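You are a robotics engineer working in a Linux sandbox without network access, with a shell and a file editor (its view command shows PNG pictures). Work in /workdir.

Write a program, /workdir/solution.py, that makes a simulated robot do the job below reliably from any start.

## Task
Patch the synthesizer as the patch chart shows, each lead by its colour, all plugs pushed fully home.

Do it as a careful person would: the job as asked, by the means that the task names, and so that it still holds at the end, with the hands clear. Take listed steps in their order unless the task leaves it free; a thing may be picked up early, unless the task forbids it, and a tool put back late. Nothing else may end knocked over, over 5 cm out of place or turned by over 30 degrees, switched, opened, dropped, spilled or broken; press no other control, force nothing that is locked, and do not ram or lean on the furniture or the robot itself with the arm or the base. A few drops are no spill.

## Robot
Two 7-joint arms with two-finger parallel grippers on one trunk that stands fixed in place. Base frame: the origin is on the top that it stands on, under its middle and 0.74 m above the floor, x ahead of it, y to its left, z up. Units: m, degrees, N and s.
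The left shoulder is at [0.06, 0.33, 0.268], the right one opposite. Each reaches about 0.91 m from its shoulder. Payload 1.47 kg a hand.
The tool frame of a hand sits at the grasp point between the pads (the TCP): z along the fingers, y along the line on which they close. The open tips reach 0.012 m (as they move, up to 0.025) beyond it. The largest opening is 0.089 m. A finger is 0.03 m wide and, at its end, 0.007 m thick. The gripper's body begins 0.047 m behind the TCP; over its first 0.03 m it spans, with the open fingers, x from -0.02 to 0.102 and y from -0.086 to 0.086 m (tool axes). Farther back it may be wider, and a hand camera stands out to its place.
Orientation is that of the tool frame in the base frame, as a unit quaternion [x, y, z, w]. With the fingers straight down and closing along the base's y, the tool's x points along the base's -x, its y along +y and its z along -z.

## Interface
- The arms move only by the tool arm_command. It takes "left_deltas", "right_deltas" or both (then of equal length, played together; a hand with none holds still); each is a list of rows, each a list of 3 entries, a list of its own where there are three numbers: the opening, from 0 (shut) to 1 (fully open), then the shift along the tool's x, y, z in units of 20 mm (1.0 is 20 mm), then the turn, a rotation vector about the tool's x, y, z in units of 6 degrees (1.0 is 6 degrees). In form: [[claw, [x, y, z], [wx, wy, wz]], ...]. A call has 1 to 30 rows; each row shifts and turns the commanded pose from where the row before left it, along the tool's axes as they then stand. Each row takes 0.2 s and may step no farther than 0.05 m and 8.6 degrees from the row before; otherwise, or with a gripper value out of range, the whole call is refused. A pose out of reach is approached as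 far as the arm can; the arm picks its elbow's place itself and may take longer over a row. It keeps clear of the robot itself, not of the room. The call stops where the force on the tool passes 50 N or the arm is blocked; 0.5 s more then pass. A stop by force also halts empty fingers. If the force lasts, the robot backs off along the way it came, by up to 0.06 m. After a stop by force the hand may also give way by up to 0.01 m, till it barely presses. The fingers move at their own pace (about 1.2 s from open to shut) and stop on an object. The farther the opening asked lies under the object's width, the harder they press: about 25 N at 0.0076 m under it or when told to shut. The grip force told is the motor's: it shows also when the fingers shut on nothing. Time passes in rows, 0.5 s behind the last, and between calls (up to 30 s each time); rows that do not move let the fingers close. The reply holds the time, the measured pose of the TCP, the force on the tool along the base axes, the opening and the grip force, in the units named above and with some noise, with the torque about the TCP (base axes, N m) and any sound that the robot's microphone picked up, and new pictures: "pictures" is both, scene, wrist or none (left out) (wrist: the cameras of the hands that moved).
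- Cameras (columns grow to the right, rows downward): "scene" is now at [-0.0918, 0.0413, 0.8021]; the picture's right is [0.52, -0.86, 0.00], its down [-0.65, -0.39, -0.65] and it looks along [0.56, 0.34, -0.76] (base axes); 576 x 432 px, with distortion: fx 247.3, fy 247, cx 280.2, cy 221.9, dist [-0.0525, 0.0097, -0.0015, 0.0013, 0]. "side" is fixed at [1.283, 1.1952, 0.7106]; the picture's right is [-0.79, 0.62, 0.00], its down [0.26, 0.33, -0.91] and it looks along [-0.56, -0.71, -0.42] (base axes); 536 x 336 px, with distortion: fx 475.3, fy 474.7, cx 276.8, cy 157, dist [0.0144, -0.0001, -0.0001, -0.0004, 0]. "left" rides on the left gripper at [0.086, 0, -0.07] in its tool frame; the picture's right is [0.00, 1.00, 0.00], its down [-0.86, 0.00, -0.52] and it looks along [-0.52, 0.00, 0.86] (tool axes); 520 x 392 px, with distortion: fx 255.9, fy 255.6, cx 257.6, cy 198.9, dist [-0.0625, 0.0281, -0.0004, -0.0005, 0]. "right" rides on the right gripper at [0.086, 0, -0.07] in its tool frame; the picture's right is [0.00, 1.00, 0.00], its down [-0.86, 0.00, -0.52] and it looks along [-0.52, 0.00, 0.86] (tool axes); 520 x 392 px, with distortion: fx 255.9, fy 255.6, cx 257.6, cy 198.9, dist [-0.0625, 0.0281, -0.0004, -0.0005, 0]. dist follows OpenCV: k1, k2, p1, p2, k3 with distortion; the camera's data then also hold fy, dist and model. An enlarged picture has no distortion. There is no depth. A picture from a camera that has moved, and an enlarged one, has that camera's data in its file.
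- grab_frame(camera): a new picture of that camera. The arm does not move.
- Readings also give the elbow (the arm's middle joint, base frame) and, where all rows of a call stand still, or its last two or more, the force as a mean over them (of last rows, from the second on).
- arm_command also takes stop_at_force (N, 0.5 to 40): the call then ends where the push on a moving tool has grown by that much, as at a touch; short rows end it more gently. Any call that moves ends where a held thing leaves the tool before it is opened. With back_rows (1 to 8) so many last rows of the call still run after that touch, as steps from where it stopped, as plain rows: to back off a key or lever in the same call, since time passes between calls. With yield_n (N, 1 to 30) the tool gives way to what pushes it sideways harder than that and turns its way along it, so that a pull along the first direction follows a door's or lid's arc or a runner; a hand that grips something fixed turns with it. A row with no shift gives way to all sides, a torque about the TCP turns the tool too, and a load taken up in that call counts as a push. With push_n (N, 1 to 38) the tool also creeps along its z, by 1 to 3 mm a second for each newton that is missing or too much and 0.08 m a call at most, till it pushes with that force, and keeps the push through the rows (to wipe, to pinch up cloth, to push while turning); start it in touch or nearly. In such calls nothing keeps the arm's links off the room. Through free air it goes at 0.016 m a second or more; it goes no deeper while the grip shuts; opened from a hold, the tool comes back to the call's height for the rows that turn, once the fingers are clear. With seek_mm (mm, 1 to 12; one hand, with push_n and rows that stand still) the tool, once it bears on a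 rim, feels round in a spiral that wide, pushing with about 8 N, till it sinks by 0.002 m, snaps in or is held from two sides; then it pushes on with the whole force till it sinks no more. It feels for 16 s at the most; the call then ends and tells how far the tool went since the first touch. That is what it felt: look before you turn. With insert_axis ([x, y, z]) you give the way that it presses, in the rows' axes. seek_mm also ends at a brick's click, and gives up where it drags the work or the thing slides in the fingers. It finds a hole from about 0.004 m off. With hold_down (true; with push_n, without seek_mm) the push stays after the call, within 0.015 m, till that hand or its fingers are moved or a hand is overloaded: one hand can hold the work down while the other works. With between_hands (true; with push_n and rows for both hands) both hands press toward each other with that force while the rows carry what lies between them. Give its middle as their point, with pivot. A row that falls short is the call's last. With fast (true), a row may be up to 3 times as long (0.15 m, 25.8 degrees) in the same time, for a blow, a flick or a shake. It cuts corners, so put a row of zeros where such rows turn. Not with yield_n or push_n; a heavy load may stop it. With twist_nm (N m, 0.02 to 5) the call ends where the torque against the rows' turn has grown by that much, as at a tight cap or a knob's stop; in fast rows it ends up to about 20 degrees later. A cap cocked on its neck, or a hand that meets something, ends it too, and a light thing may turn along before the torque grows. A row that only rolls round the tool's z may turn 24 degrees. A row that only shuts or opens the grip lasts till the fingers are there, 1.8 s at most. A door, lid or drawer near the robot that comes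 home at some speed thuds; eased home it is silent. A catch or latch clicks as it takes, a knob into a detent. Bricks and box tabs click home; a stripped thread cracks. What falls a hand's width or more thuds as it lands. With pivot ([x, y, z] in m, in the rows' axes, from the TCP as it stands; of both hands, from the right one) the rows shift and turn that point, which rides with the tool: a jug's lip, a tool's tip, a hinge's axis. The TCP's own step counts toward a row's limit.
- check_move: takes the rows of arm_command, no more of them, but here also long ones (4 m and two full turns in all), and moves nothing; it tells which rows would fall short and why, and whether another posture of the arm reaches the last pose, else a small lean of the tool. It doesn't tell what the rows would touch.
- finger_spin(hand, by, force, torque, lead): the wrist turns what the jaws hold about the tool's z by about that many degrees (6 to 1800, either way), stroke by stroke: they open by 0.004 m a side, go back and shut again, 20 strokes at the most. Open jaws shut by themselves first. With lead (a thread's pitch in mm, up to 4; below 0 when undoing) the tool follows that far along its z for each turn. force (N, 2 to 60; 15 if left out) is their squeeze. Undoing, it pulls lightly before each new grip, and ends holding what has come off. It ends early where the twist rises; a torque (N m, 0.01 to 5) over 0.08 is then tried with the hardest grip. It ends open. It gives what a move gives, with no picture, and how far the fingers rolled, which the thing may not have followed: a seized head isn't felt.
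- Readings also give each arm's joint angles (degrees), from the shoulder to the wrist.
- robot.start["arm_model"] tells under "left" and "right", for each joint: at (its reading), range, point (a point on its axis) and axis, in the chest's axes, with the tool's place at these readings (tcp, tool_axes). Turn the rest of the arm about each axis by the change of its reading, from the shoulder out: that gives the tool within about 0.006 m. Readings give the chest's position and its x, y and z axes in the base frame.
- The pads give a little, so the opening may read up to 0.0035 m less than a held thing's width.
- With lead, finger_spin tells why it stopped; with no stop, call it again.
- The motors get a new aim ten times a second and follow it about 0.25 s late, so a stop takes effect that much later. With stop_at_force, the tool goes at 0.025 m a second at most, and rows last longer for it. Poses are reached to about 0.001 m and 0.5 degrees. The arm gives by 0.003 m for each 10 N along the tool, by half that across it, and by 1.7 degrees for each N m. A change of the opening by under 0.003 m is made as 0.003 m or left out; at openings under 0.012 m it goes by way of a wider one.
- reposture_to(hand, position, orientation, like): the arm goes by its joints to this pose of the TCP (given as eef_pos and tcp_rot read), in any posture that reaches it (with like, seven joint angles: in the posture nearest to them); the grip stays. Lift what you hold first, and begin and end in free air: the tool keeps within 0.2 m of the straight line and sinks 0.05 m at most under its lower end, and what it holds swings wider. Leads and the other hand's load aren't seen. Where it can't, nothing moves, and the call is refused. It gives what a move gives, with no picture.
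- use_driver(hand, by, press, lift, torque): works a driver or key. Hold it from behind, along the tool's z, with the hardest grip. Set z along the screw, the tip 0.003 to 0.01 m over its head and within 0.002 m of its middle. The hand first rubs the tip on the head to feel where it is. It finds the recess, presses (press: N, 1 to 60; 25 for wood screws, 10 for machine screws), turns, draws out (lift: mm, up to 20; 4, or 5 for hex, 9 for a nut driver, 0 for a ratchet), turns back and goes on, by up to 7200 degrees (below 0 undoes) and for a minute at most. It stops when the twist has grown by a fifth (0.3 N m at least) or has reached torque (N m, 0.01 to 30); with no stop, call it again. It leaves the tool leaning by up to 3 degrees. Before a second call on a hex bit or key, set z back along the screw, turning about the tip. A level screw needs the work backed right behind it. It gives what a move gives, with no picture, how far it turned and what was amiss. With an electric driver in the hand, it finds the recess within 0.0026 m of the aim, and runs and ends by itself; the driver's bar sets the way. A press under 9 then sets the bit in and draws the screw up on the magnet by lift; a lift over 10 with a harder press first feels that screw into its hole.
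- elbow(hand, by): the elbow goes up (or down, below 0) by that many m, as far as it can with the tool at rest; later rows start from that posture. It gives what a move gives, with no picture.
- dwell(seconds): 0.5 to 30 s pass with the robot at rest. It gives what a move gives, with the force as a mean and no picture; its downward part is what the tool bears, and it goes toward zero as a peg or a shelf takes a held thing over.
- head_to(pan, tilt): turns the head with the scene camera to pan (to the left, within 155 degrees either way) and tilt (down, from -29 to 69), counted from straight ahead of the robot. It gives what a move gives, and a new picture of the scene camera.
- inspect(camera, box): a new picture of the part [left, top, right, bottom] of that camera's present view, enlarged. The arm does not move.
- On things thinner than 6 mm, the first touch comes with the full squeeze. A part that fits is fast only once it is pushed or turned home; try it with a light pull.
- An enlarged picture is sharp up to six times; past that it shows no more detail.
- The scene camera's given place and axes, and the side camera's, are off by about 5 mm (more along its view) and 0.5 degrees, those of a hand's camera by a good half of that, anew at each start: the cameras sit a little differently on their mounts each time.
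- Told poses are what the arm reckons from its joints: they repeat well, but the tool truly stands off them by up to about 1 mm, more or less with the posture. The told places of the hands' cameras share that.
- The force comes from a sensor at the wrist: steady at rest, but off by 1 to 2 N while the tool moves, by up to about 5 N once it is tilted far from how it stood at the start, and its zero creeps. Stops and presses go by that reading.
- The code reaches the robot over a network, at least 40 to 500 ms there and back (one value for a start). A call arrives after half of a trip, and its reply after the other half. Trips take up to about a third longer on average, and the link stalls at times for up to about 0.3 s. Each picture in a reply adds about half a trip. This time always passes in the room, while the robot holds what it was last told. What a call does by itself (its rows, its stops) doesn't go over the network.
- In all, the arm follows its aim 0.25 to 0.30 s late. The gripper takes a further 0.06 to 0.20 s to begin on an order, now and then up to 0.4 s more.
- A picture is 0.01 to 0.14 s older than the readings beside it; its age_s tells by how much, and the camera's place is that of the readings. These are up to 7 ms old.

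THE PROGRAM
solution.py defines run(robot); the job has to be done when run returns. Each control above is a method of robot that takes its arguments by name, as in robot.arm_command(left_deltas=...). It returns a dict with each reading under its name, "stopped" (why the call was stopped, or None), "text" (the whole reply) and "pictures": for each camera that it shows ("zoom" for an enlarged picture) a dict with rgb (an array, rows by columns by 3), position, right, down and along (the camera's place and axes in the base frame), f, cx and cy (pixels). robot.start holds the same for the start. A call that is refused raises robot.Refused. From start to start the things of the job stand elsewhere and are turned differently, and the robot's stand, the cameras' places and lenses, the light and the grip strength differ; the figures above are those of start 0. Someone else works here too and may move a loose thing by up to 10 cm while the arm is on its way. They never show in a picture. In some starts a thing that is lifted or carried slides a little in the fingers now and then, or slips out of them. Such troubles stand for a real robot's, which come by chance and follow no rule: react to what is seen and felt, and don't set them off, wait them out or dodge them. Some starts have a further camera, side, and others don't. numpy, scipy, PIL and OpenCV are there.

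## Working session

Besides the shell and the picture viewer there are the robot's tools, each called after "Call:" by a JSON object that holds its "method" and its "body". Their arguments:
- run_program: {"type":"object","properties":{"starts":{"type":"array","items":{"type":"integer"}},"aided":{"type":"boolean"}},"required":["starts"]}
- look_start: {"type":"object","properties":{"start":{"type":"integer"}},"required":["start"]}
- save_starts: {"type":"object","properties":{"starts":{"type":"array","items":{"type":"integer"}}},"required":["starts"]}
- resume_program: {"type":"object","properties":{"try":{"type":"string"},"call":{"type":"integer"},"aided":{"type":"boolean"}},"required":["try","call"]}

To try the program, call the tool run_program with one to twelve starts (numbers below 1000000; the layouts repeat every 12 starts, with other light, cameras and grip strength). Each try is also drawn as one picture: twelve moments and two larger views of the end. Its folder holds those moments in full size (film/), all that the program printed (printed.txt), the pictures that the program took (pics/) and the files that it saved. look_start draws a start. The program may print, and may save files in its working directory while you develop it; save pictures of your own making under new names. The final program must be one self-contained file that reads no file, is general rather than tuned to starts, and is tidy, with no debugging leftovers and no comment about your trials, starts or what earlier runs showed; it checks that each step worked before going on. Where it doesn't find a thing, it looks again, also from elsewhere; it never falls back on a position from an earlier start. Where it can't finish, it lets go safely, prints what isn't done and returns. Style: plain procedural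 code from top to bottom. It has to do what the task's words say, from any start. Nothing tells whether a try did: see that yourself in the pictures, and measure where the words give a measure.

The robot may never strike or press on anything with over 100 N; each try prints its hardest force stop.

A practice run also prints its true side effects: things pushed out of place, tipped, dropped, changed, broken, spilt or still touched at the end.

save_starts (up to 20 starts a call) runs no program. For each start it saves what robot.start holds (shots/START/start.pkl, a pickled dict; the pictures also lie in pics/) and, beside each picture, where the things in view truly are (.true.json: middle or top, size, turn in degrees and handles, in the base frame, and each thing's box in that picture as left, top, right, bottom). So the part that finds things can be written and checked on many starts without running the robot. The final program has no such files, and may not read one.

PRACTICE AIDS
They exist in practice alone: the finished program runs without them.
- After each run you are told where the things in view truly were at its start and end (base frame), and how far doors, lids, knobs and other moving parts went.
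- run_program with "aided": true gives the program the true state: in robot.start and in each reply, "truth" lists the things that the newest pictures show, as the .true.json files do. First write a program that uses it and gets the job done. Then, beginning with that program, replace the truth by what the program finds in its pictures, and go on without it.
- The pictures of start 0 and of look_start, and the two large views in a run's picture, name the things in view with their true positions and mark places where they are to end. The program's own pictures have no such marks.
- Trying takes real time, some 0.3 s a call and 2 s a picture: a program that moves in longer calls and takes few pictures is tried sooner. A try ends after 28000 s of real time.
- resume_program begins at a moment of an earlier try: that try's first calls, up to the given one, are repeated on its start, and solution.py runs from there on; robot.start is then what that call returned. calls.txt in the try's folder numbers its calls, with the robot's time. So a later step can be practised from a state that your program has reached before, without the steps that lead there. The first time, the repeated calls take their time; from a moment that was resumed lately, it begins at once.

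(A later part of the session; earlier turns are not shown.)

View /workdir/runs/002_start0/film.png

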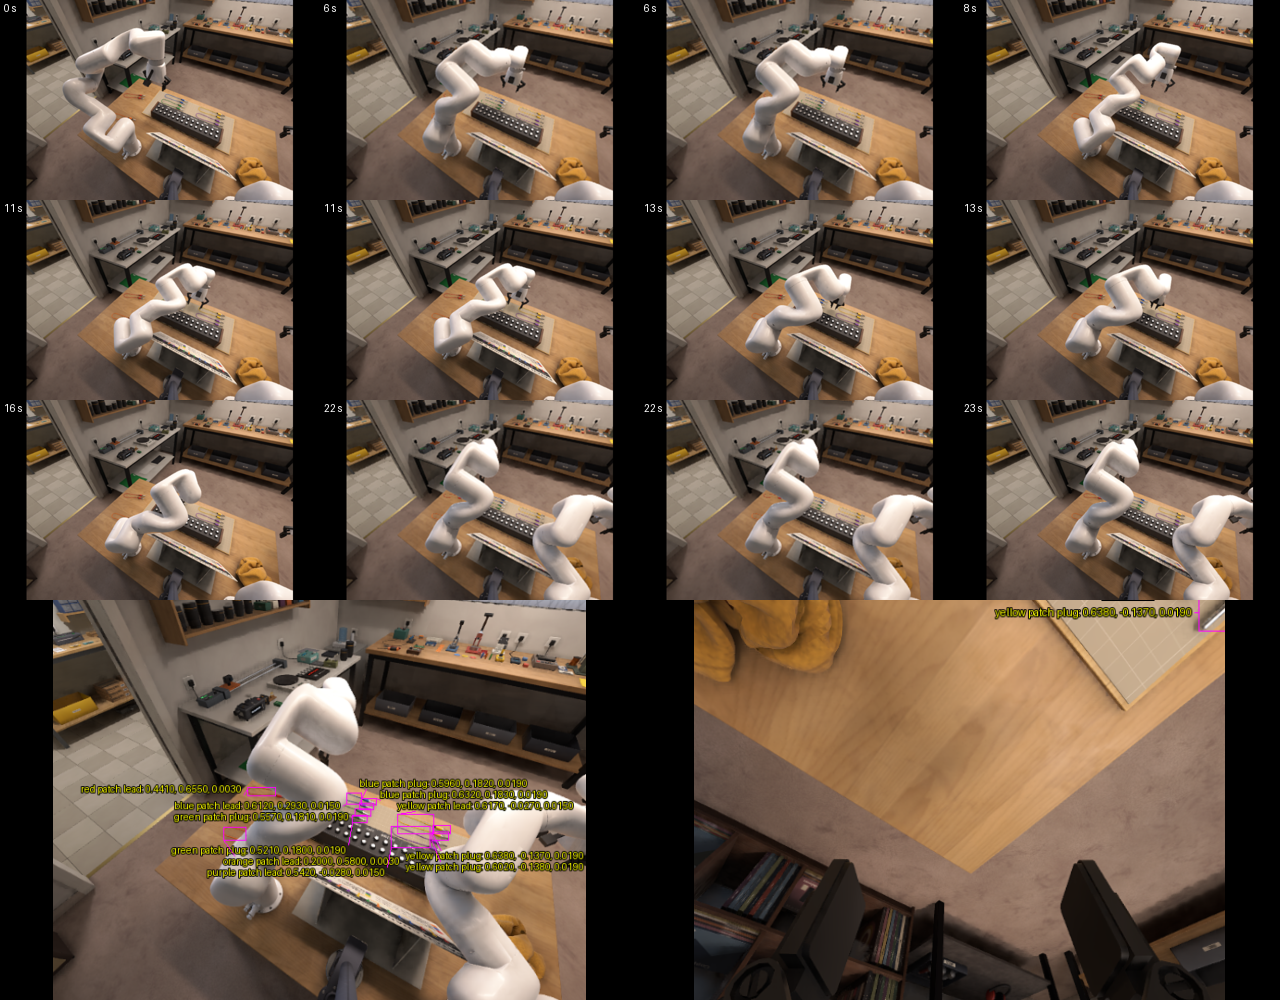

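```bash
cd /workdir; cat > w/m.py <<'E'
import sys,numpy as np,cv2
from PIL import Image
# usage: m.py out cols scale rot files...
out,cols,sc,rot=sys.argv[1],int(sys.argv[2]),float(sys.argv[3]),int(sys.argv[4])
ims=[]
for f in sys.argv[5:]:
    im=np.array(Image.open(f).convert('RGB'))
    if rot: im=im[::-1,::-1]
    im=cv2.resize(im,(int(520*sc),int(392*sc)),interpolation=cv2.INTER_CUBIC if sc>1 else cv2.INTER_AREA)
    cv2.putText(im,f.split('/')[-1][:-4],(4,14),0,0.5,(0,255,255),1)
    ims.append(im)
while len(ims)%cols: ims.append(ims[0]*0)
Image.fromarray(np.vstack([np.hstack(ims[i:i+cols]) for i in range(0,len(ims),cols)])).save(out)
E
p=runs/002_start0/pics; python3 w/m.py w/a.png 3 1.25 1 $p/002_left.png $p/004_left.png $p/006_zoom.png $p/007_left.png $p/008_zoom.png $p/009_left.png $p/010_left.png $p/011_zoom.png $p/012_left.png
```

```text
(no output)
```

View /workdir/w/a.png

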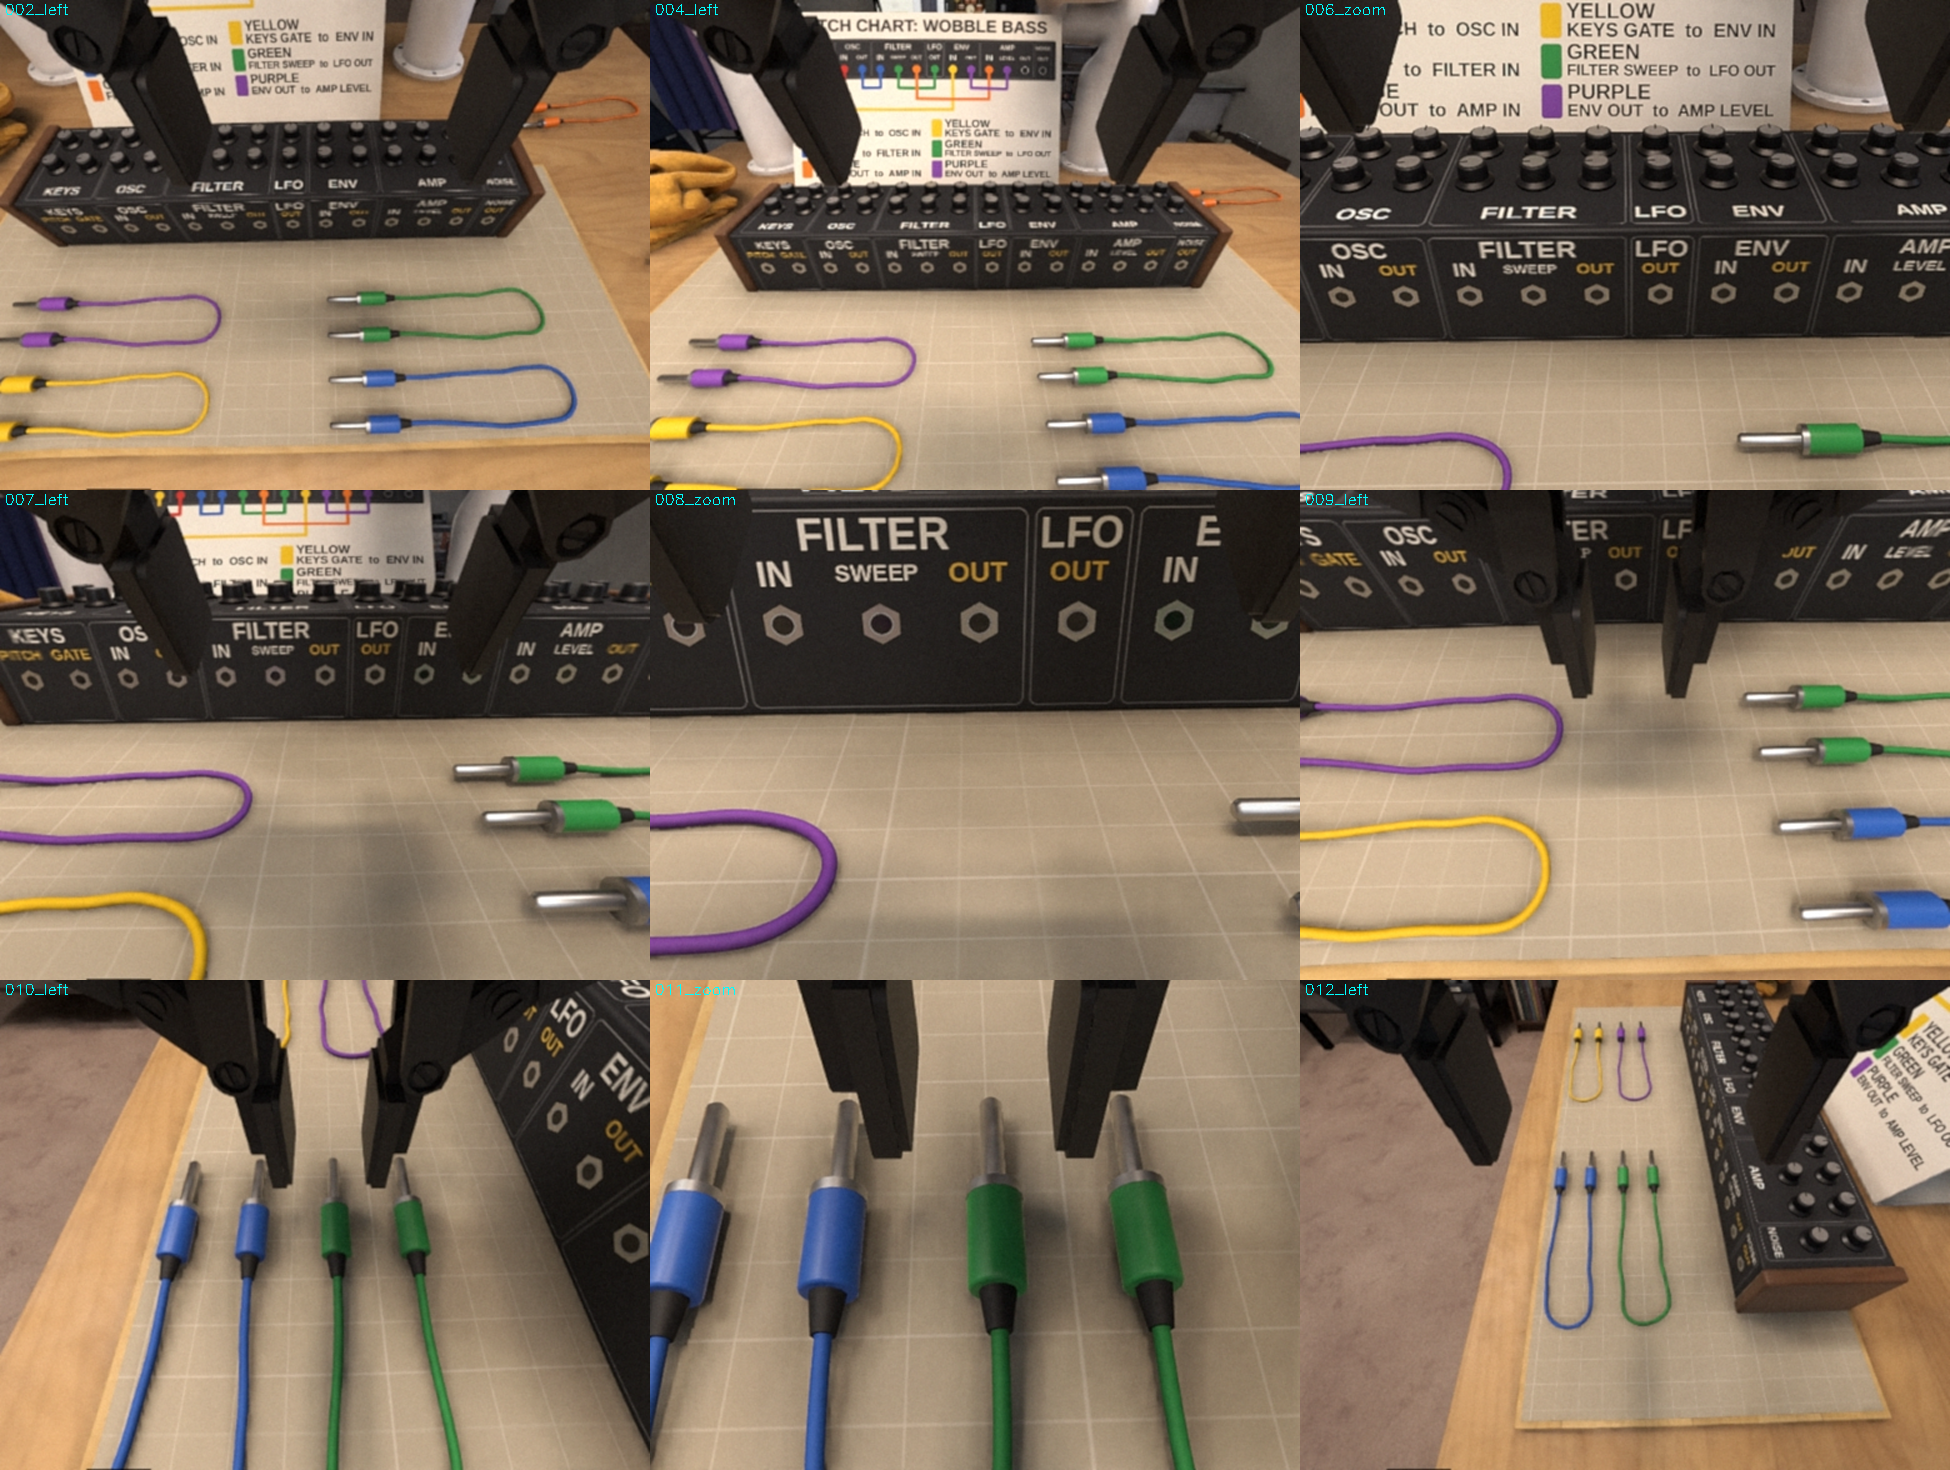

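```bash
cd /workdir; cat > w/cam.py <<'E'
import numpy as np, cv2, json
from PIL import Image
def load(path):
    p=json.load(open(path+'.json'))
    for k in ('position','right','down','along','dist'):
        if k in p: p[k]=np.array(p[k],float)
    p['rgb']=np.array(Image.open(path+'.png').convert('RGB'))
    return p
def KD(p):
    return np.array([[p['f'],0,p['cx']],[0,p.get('fy',p['f']),p['cy']],[0,0,1.]]), np.array(p.get('dist',np.zeros(5)),float)
def axes(p): return np.array([p['right'],p['down'],p['along']])
def proj(p,X):
    X=np.asarray(X,float); c=(X.reshape(-1,3)-p['position'])@axes(p).T
    K,D=KD(p); x=c[:,0]/c[:,2]; y=c[:,1]/c[:,2]; r=x*x+y*y
    g=1+D[0]*r+D[1]*r*r+D[4]*r**3
    u=x*g+2*D[2]*x*y+D[3]*(r+2*x*x); v=y*g+D[2]*(r+2*y*y)+2*D[3]*x*y
    return np.stack([u*K[0,0]+K[0,2],v*K[1,1]+K[1,2]],-1).reshape(X.shape[:-1]+(2,))
def ray(p,uv):
    K,D=KD(p); n=cv2.undistortPoints(np.asarray(uv,float).reshape(-1,1,2),K,D).reshape(-1,2)
    d=np.c_[n,np.ones(len(n))]@axes(p); return (d/np.linalg.norm(d,axis=1,keepdims=True)).reshape(np.shape(uv)[:-1]+(3,))
def tri(obs):
    A=np.zeros((3,3));b=np.zeros(3)
    for p,uv in obs:
        d=ray(p,np.array(uv,float));M=np.eye(3)-np.outer(d,d);A+=M;b+=M@p['position']
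    X=np.linalg.solve(A,b); return X,[np.round(proj(p,X)-uv,1) for p,uv in obs]
def onplane(p,uv,n,d):
    r=ray(p,np.array(uv,float)); t=(d-p['position']@n)/(r@n); return p['position']+r*np.asarray(t)[...,None]
def rect(p,o,ex,ey,w,h,s):
    g=np.stack(np.meshgrid(np.arange(w)*s,np.arange(h)*s),-1)
    X=np.array(o)+g[...,:1]*np.array(ex)+g[...,1:]*np.array(ey)
    uv=proj(p,X).astype(np.float32)
    return cv2.remap(p['rgb'],uv[...,0],uv[...,1],cv2.INTER_CUBIC)
E
cat > w/t1.py <<'E'
import sys; sys.path.insert(0,'w')
from cam import *
P='runs/002_start0/pics/'
a,b,c,d,e=[load(P+n) for n in ('002_left','004_left','007_left','009_left','012_left')]
def uv(x,y,col,row): return np.array([519-((x-650*col+.5)/1.25-.5),391-((y-490*row+.5)/1.25-.5)])
# jack 7
print(tri([(a,uv(255,224,0,0)),(b,uv(960,267,1,0)),(c,uv(325,675,0,1)),(d,uv(1626,579,2,1))]))
print(tri([(a,uv(68,228,0,0)),(b,uv(767,268,1,0)),(c,uv(32,680,0,1))]))
print(tri([(a,uv(490,220,0,0)),(b,uv(1181,265,1,0))]))
print(tri([(a,uv(424,221,0,0)),(b,uv(1119,265,1,0)),(c,uv(566,673,0,1)),(d,uv(1889,579,2,1))]))
s=load('shots/0/pics/000_scene'); sd=load('shots/0/pics/000_side')
print('chart top', tri([(s,np.array([389,431])/1.5),(sd,np.array([658,158])/1.75)]), tri([(s,np.array([680,585])/1.5),(sd,np.array([510,118])/1.75)]))
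print('chart bottom',onplane(a,uv(380,122,0,0),np.array([0,0,1.]),0))
print('dots',tri([(b,uv(953,69,1,0)),(c,uv(305,493,0,1))]))
print('knob',tri([(a,uv(291,152,0,0)),(b,uv(991,199,1,0))]),tri([(a,uv(291,126,0,0)),(b,uv(991,186,1,0))]))
print('top edge',tri([(a,uv(272,198,0,0)),(b,uv(976,235,1,0)),(c,uv(351,619,0,1))]))
print('cheek',tri([(a,uv(544,190,0,0)),(b,uv(1224,231,1,0))]),tri([(a,uv(514,122,0,0)),(b,uv(1184,183,1,0))]))
E
python3 w/t1.py
```

```text
(array([0.45487996, 0.07923763, 0.04836664]), [array([-2.6, -0.8]), array([1.7, 0.4]), array([0.4, 1.1]), array([ 0.7, -0.3])])
(array([ 0.45650086, -0.12426333,  0.04596915]), [array([-0.2, -0.5]), array([0.3, 0.6]), array([-0.4, -0.3])])
(array([0.44593848, 0.32258094, 0.04416184]), [array([0.6, 0.3]), array([-0.7, -0.2])])
(array([0.44940071, 0.25029262, 0.04734076]), [array([0.4, 0.3]), array([0.1, 0.1]), array([-0.6, -0.3]), array([-0.2, -0.2])])
chart top (array([0.10328128, 0.21730236, 0.2636623 ]), [array([-0.2,  0.1]), array([-0.2,  0. ])]) (array([ 0.1125964 , -0.20663921,  0.26060947]), [array([-2.7,  0.7]), array([-1. , -0.7])])
chart bottom [0.23471535 0.23122203 0.        ]
dots (array([0.16124648, 0.05646924, 0.19227603]), [array([1.9, 0.1]), array([-2.3, -0.1])])
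knob (array([0.40241234, 0.11421624, 0.09876319]), [array([0.5, 0.3]), array([-0.4, -0.2])]) (array([0.36178736, 0.11362524, 0.09525079]), [array([-1.1, -0.8]), array([1. , 0.7])])
top edge (array([0.44662155, 0.09737882, 0.08253819]), [array([0.3, 0.3]), array([ 0.4, -0.2]), array([-1., -0.])])
cheek (array([0.43557868, 0.36157033, 0.08234774]), [array([2.1, 0.7]), array([-2.2, -0.4])]) (array([0.35698303, 0.35022866, 0.09938917]), [array([0., 0.]), array([0., 0.])])
```

```bash
cd /workdir; p=runs/002_start0/film; python3 -c "
from PIL import Image
import glob
print([Image.open(f).size for f in glob.glob('$p/*')][:2])"; python3 w/m.py w/a.png 2 1.6 0 $p/01_6s.png $p/03_8s.png $p/04_11s.png $p/09_22s.png
```

```text
[(640, 400), (640, 400)]
```

View /workdir/w/a.png

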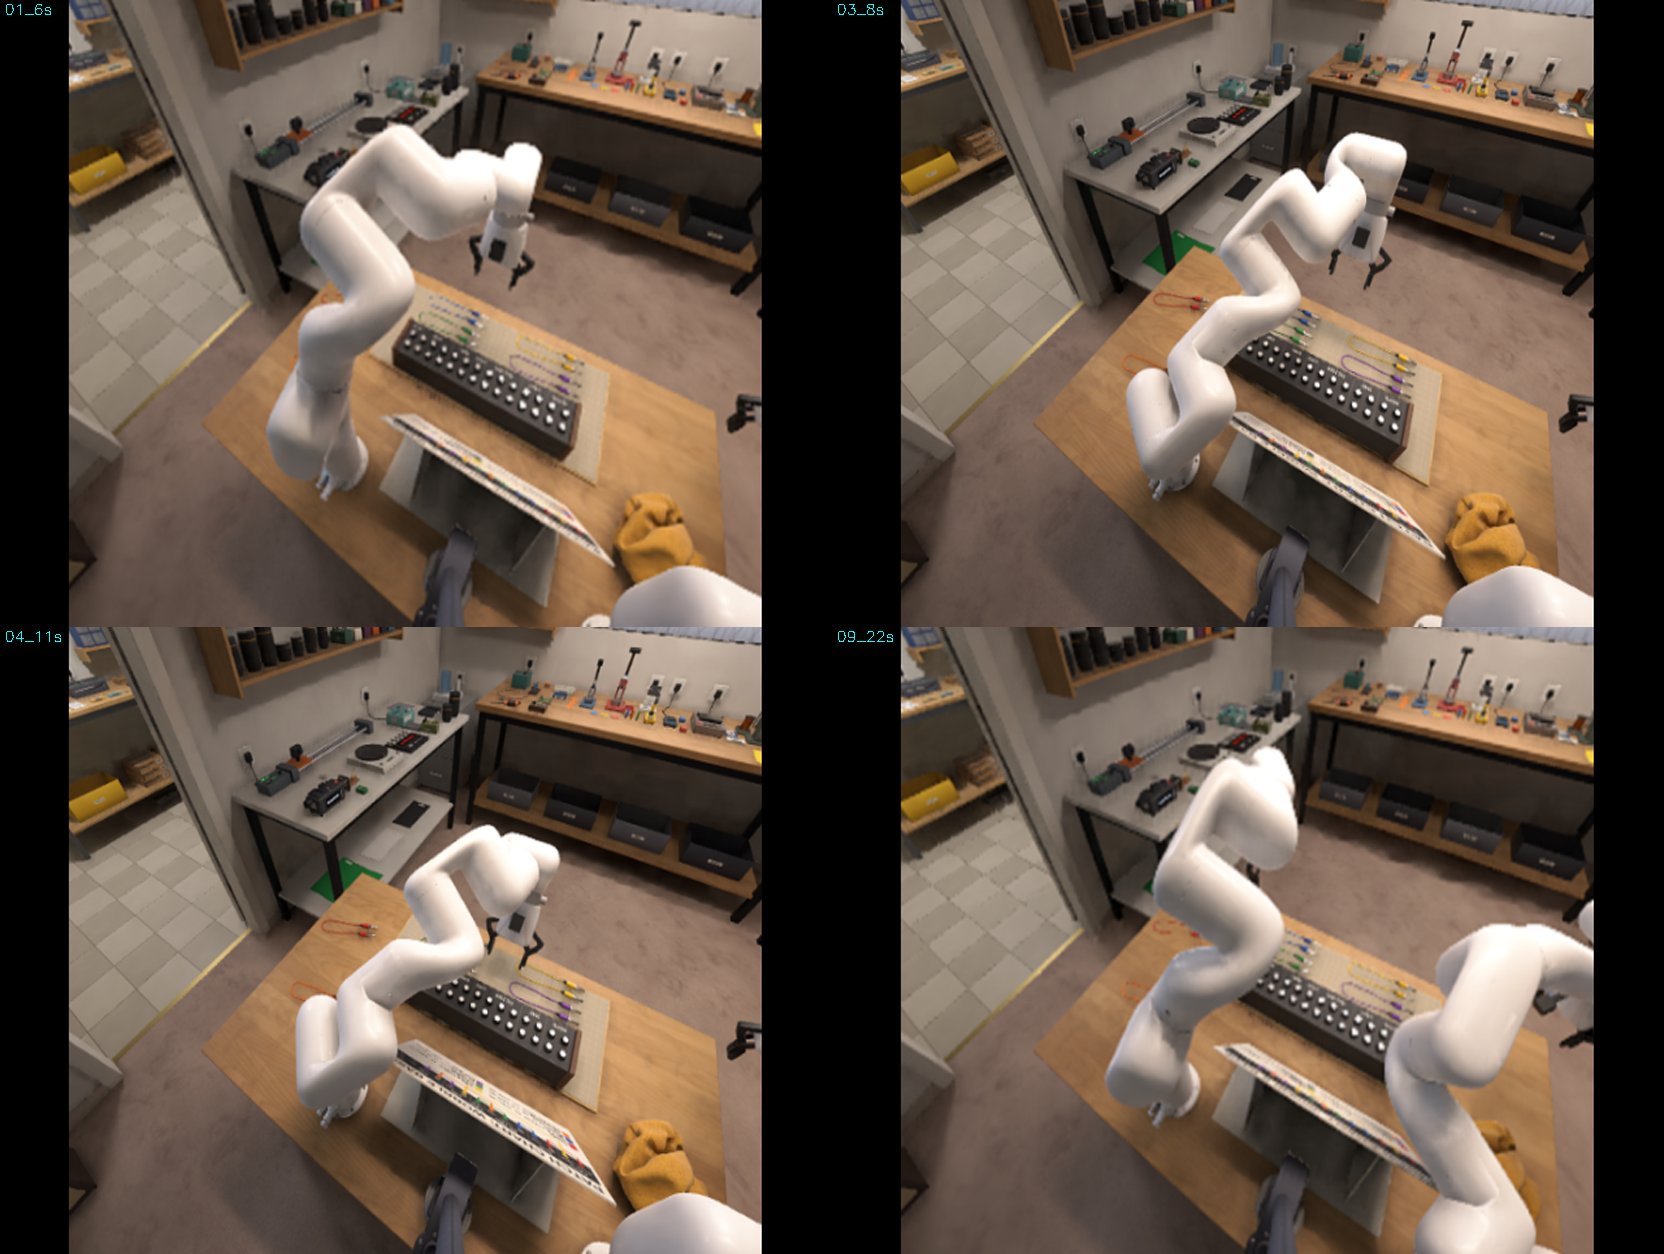

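```bash
cd /workdir; cat > w/t2.py <<'E'
import sys; sys.path.insert(0,'w')
from cam import *
ims=[]
for s in range(12):
    p=load(f'shots/{s}/pics/000_scene')
    im=rect(p,[0.25,0.45,0.262],[0,-1,0],[-1,0,0],900,250,0.001)
    for y in np.arange(-0.4,0.41,0.1): 
        cv2.line(im,(int((0.45-y)*1000),0),(int((0.45-y)*1000),250),(0,255,255),1); cv2.putText(im,'%.1f'%y,(int((0.45-y)*1000),12),0,0.4,(0,255,255))
    for x in (0.1,0.2): cv2.line(im,(0,int((0.25-x)*1000)),(900,int((0.25-x)*1000)),(0,255,255),1)
    cv2.putText(im,str(s),(5,40),0,1,(255,255,0),2)
    ims.append(im)
Image.fromarray(np.vstack([np.hstack(ims[i:i+2]) for i in range(0,12,2)])).save('w/a.png')
ims=[]
for s in range(12):
    p=load(f'shots/{s}/pics/000_scene')
    im=rect(p,[0.8,0.85,0.01],[0,-1,0],[-1,0,0],640,340,0.0025)
    for y in np.arange(-0.6,0.81,0.2): 
        cv2.line(im,(int((0.85-y)*400),0),(int((0.85-y)*400),340),(0,255,255),1); cv2.putText(im,'%.1f'%y,(int((0.85-y)*400),12),0,0.4,(0,255,255))
    for x in (0,0.2,0.4,0.6): cv2.line(im,(0,int((0.8-x)*400)),(900,int((0.8-x)*400)),(0,255,255),1)
    cv2.putText(im,str(s),(5,40),0,1,(255,255,0),2)
    ims.append(im)
Image.fromarray(np.vstack([np.hstack(ims[i:i+3]) for i in range(0,12,3)])).save('w/b.png')
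E
python3 w/t2.py
```

```text
(no output)
```

View /workdir/w/a.png

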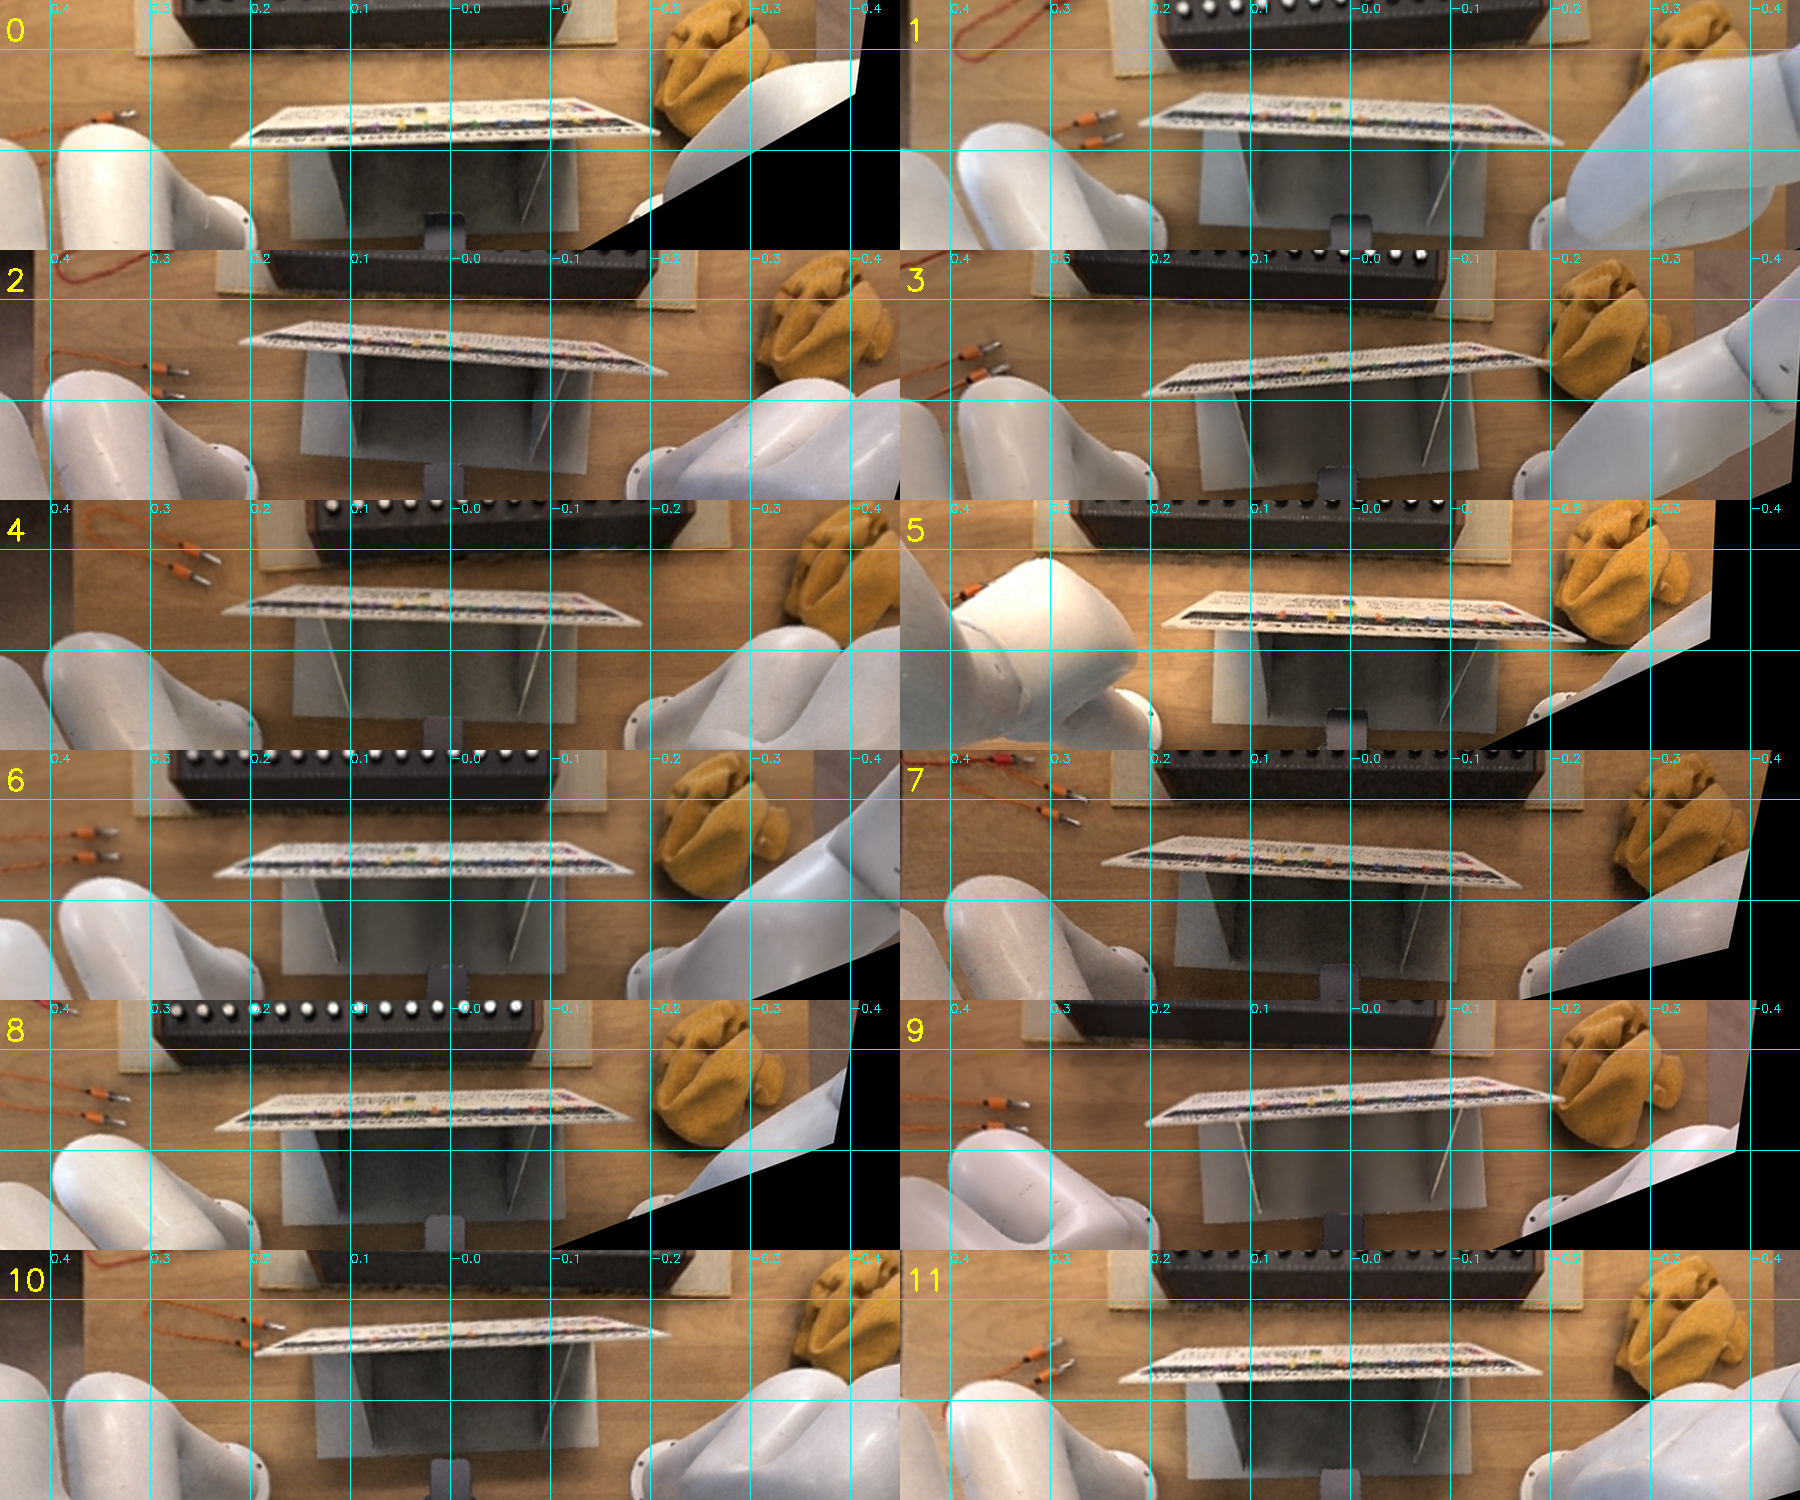

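View /workdir/w/b.png

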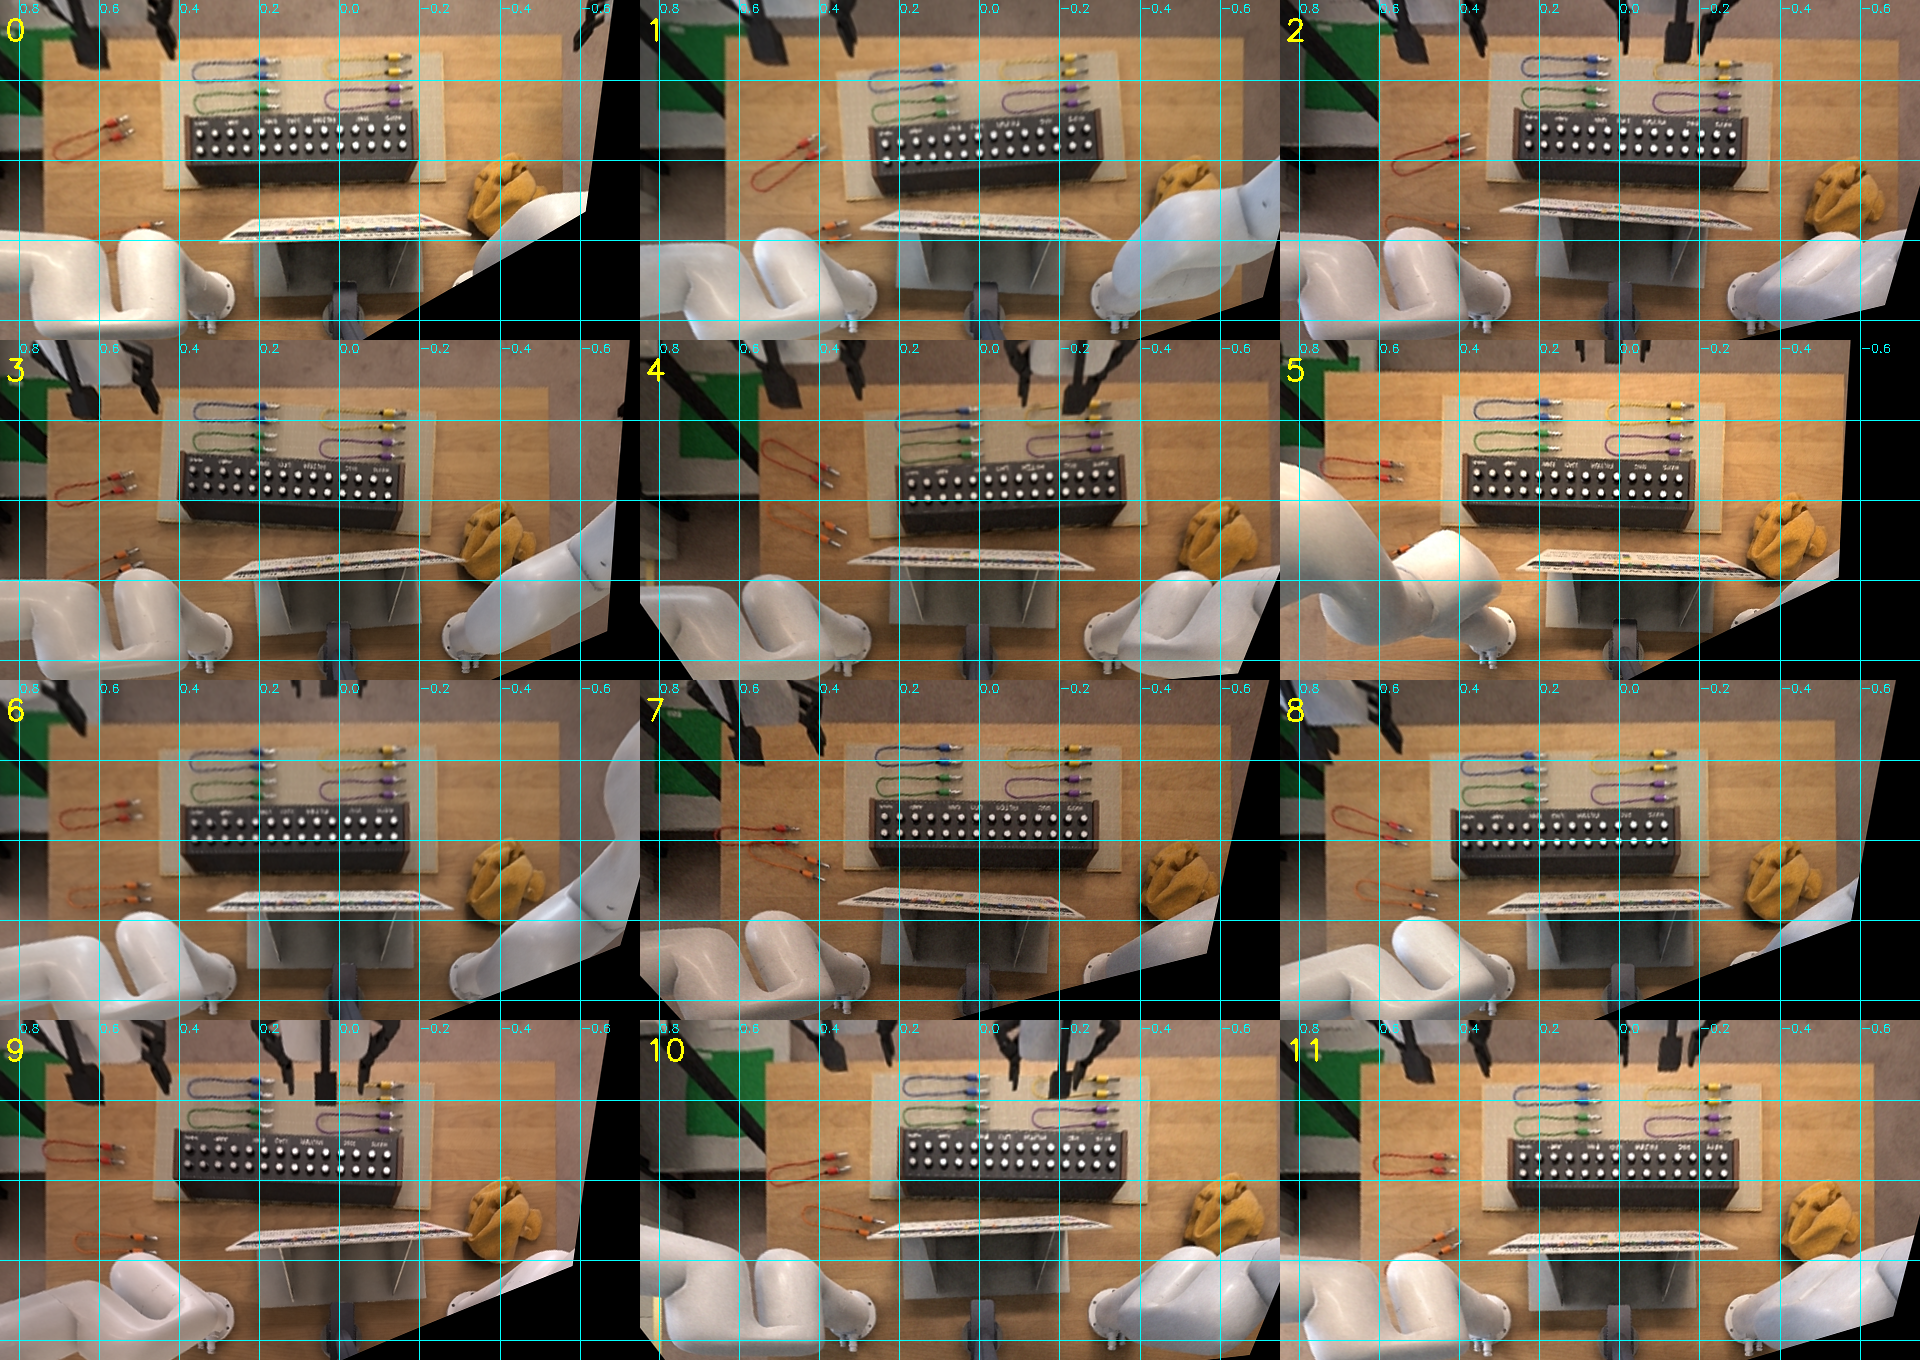

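```bash
cd /workdir; cat > w/kin.py <<'E'
import numpy as np, pickle
from scipy.spatial.transform import Rotation as Rot
def rotm(a,t):
    K=np.array([[0,-a[2],a[1]],[a[2],0,-a[0]],[-a[1],a[0],0]]); return np.eye(3)+np.sin(t)*K+(1-np.cos(t))*K@K
class Arm:
    def __init__(s,st,hand):
        m=st['arm_model'][hand]; c=np.array(st['chest position'])
        s.at=np.array(m['at']); s.P=np.array(m['point'])+c; s.A=np.array(m['axis']); s.A/=np.linalg.norm(s.A,axis=1,keepdims=True)
        s.tcp=np.array(m['tcp'])+c; s.T=Rot.from_matrix(np.array(m['tool_axes']).T).as_matrix(); s.rng=np.array(m['range'])
    def fk(s,q):
        R=np.eye(3);t=np.zeros(3);P=[];A=[]
        for i in range(7):
            P.append(R@s.P[i]+t);A.append(R@s.A[i])
            Ri=rotm(s.A[i],np.radians(q[i]-s.at[i])); t=t+R@(s.P[i]-Ri@s.P[i]); R=R@Ri
        return R@s.tcp+t,R@s.T,np.array(P),np.array(A)
    def jac(s,q):
        p,R,P,A=s.fk(q); return p,R,np.vstack([np.cross(A,p-P).T,A.T])
    def ik(s,q,p1,R1,W=None,it=30):
        q=np.array(q,float); W=np.ones(7) if W is None else W
        for _ in range(it):
            p,R,J=s.jac(q); e=np.r_[p1-p,Rot.from_matrix(R1@R.T).as_rotvec()]
            if np.abs(e).max()<1e-5: break
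            q+=np.degrees(W*(J.T@np.linalg.solve((J*W)@J.T+1e-5*np.eye(6),e)))
        return q
    def path(s,q,p1,R1,W=None,n=30):
        p0,R0,_,_=s.fk(q); rv=Rot.from_matrix(R0.T@R1).as_rotvec()
        for i in range(1,n+1): q=s.ik(q,p0+(p1-p0)*i/n,R0@Rot.from_rotvec(rv*i/n).as_matrix(),W)
        return q
E
cat > w/t3.py <<'E'
import sys; sys.path.insert(0,'w')
from kin import *; from base import down
np.set_printoptions(precision=3,suppress=True,linewidth=200)
st=pickle.load(open('shots/0/start.pkl','rb')); a=Arm(st,'left')
Q=[st['left_joint angles'],[74.5, -34.4, -54.8, 120.7, -27.7, 82.3, -60.7],[75.2, 17.7, -62.4, 101.5, 16.6, 70.7, 8.3],[33.0, 56.3, -41.2, 35.4, 37.6, 117.2, 11.9],[45.2, 55.1, -41.4, 65.4, 38.1, 101.0, 5.6],[73.7, 36.9, -54.3, 106.0, 35.9, 56.1, 3.7],[75.5, 45.7, -68.2, 112.0, 50.6, 59.5, 73.4],[74.2, 31.6, -91.4, 107.6, 32.6, 75.8, 63.7]]
for q0,q1 in zip(Q,Q[1:]):
    p,R,P,A=a.fk(q1); print(p,np.array(q1),a.path(q0,p,R).round(1))
for s in range(12):
    st=pickle.load(open(f'shots/{s}/start.pkl','rb')); print(s,st['left_joint angles'],st['right_joint angles'])
for h in ('left','right'):
    p,R,P,A=Arm(st,h).fk(np.zeros(7)); print(p,R,P,A,sep='\n')
E
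python3 w/t3.py
```

```text
[0.45  0.301 0.299] [ 74.5 -34.4 -54.8 120.7 -27.7  82.3 -60.7] [ 74.9 -34.7 -55.  120.7 -28.   82.5 -60.4]
[0.55  0.149 0.251] [ 75.2  17.7 -62.4 101.5  16.6  70.7   8.3] [ 75.2  17.7 -62.4 101.5  16.6  70.7   8.3]
[0.598 0.097 0.236] [ 33.   56.3 -41.2  35.4  37.6 117.2  11.9] [ 33.1  56.4 -41.7  35.4  38.  117.3  11.8]
[0.551 0.08  0.102] [ 45.2  55.1 -41.4  65.4  38.1 101.    5.6] [ 45.2  55.1 -41.5  65.4  38.2 101.    5.6]
[0.549 0.079 0.099] [ 73.7  36.9 -54.3 106.   35.9  56.1   3.7] [ 73.5  36.7 -54.  106.   35.7  56.    3.8]
[0.56  0.179 0.08 ] [ 75.5  45.7 -68.2 112.   50.6  59.5  73.4] [ 75.8  46.3 -68.7 111.9  51.2  60.   73.1]
[0.55  0.349 0.251] [ 74.2  31.6 -91.4 107.6  32.6  75.8  63.7] [ 74.2  31.2 -91.2 107.6  32.2  75.6  64. ]
0 [84.9, -63.3, -39.8, 124.7, -36.9, 107.9, -128.7] [2.7, 7.3, -23.5, 117.2, 3.2, 56.2, 157.4]
1 [64.1, -44.7, -24.4, 122.0, -17.2, 99.6, -136.8] [2.9, 11.6, 28.6, 82.7, -5.6, 87.0, -148.6]
2 [72.7, -45.1, -41.6, 128.0, -28.2, 89.0, -138.9] [42.5, -17.1, 4.3, 107.8, 1.3, 89.3, -133.3]
3 [78.7, -63.9, -51.2, 128.7, -45.2, 99.5, -139.3] [25.9, 7.7, 13.8, 87.5, -1.9, 85.1, -140.2]
4 [63.3, -38.5, -24.6, 121.2, -15.2, 94.5, -137.7] [57.4, -21.5, -19.5, 120.8, -7.1, 79.6, -139.5]
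5 [-34.4, -19.8, 9.6, 118.9, 3.3, 80.6, 154.1] [34.5, 12.4, 8.7, 91.4, -1.9, 76.2, -136.6]
6 [65.5, -61.4, -38.3, 118.9, -36.0, 111.9, -150.2] [35.4, 12.6, 7.7, 87.4, -1.7, 80.2, -136.8]
7 [64.7, -49.1, -37.2, 130.6, -27.1, 91.8, -142.5] [28.5, -0.4, 3.9, 90.2, -0.1, 90.1, -147.8]
8 [47.2, -46.5, -39.6, 128.1, -27.6, 90.8, -162.8] [32.4, 11.3, 9.6, 82.2, -1.9, 86.7, -138.1]
9 [39.9, -43.5, -23.3, 129.9, -15.8, 91.1, -157.7] [49.3, -5.9, 4.9, 100.2, 0.5, 85.8, -126.0]
10 [84.5, -33.3, -50.0, 122.0, -25.2, 81.8, -136.5] [48.0, -16.9, -10.5, 121.6, -3.1, 75.1, -141.3]
11 [73.4, -42.3, -41.7, 125.7, -26.7, 88.7, -139.3] [42.9, -9.4, -2.3, 108.7, -0.4, 80.7, -139.4]
[-0.041  0.33   1.15 ]
[[-1. -0. -0.]
 [ 0. -1. -0.]
 [-0. -0.  1.]]
[[ 0.06   0.33   0.268]
 [ 0.06   0.33   0.268]
 [ 0.06   0.33   0.561]
 [ 0.113  0.33   0.561]
 [ 0.035  0.33   0.903]
 [ 0.035  0.33   0.903]
 [-0.041  0.33   1.   ]]
[[ 0.  0. -1.]
 [ 0.  1.  0.]
 [ 0.  0. -1.]
 [ 0.  1.  0.]
 [ 0.  0. -1.]
 [ 0.  1.  0.]
 [ 0.  0. -1.]]
[-0.041 -0.33   1.15 ]
[[-1.  0.  0.]
 [-0. -1.  0.]
 [ 0.  0.  1.]]
[[ 0.06  -0.33   0.268]
 [ 0.06  -0.33   0.268]
 [ 0.06  -0.33   0.561]
 [ 0.113 -0.33   0.561]
 [ 0.035 -0.33   0.903]
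 [ 0.035 -0.33   0.903]
 [-0.041 -0.33   1.   ]]
[[ 0.  0.  1.]
 [ 0.  1.  0.]
 [ 0. -0.  1.]
 [-0.  1. -0.]
 [ 0.  0.  1.]
 [-0.  1. -0.]
 [ 0.  0.  1.]]
```

```bash
cd /workdir; cat > w/t4.py <<'E'
import sys; sys.path.insert(0,'w')
from kin import *; from cam import *
def balls(a,q,hand):
    p,R,P,A=a.fk(q); u=P[2]-P[1]; u/=np.linalg.norm(u); w=A[1]*(1 if hand=='right' else -1)
    pts=[(0,0),(0.05,0),(0.088,0),(0.088,0.045),(0.088,0.09),(0.044,0.125),(0,0.16),(0,0.22)]
    return [P[1]+w*r+u*t for r,t in pts]
ims=[]
for s,qs,f in [(0,None,None),(1,None,None),(5,None,None),(9,None,None),(0,[33.0, 56.3, -41.2, 35.4, 37.6, 117.2, 11.9],'004'),(0,[73.7, 36.9, -54.3, 106.0, 35.9, 56.1, 3.7],'009')]:
    st=pickle.load(open(f'shots/{s}/start.pkl','rb')); p=st['pictures']['scene'] if f is None else load(f'runs/002_start0/pics/{f}_scene')
    im=cv2.resize(p['rgb'],None,fx=2,fy=2,interpolation=cv2.INTER_CUBIC)
    for h in ('left','right'):
        a=Arm(st,h); q=st[h+'_joint angles'] if qs is None or h=='right' else qs
        for b in balls(a,q,h):
            d=b-p['position']; d/=np.linalg.norm(d); e1=np.cross(d,[0,0,1]); e1/=np.linalg.norm(e1); e2=np.cross(d,e1)
            t=np.linspace(0,6.283,40)[:,None]; uv=proj(p,b+0.048*(np.cos(t)*e1+np.sin(t)*e2))
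            cv2.polylines(im,[(uv*2+.5).astype(np.int32)],True,(255,0,0),1)
    ims.append(im[300:,:])
Image.fromarray(np.vstack([np.hstack(ims[i:i+2]) for i in range(0,6,2)])).resize((1920,1410)).save('w/a.png')
E
python3 w/t4.py
```

```text
(no output)
```

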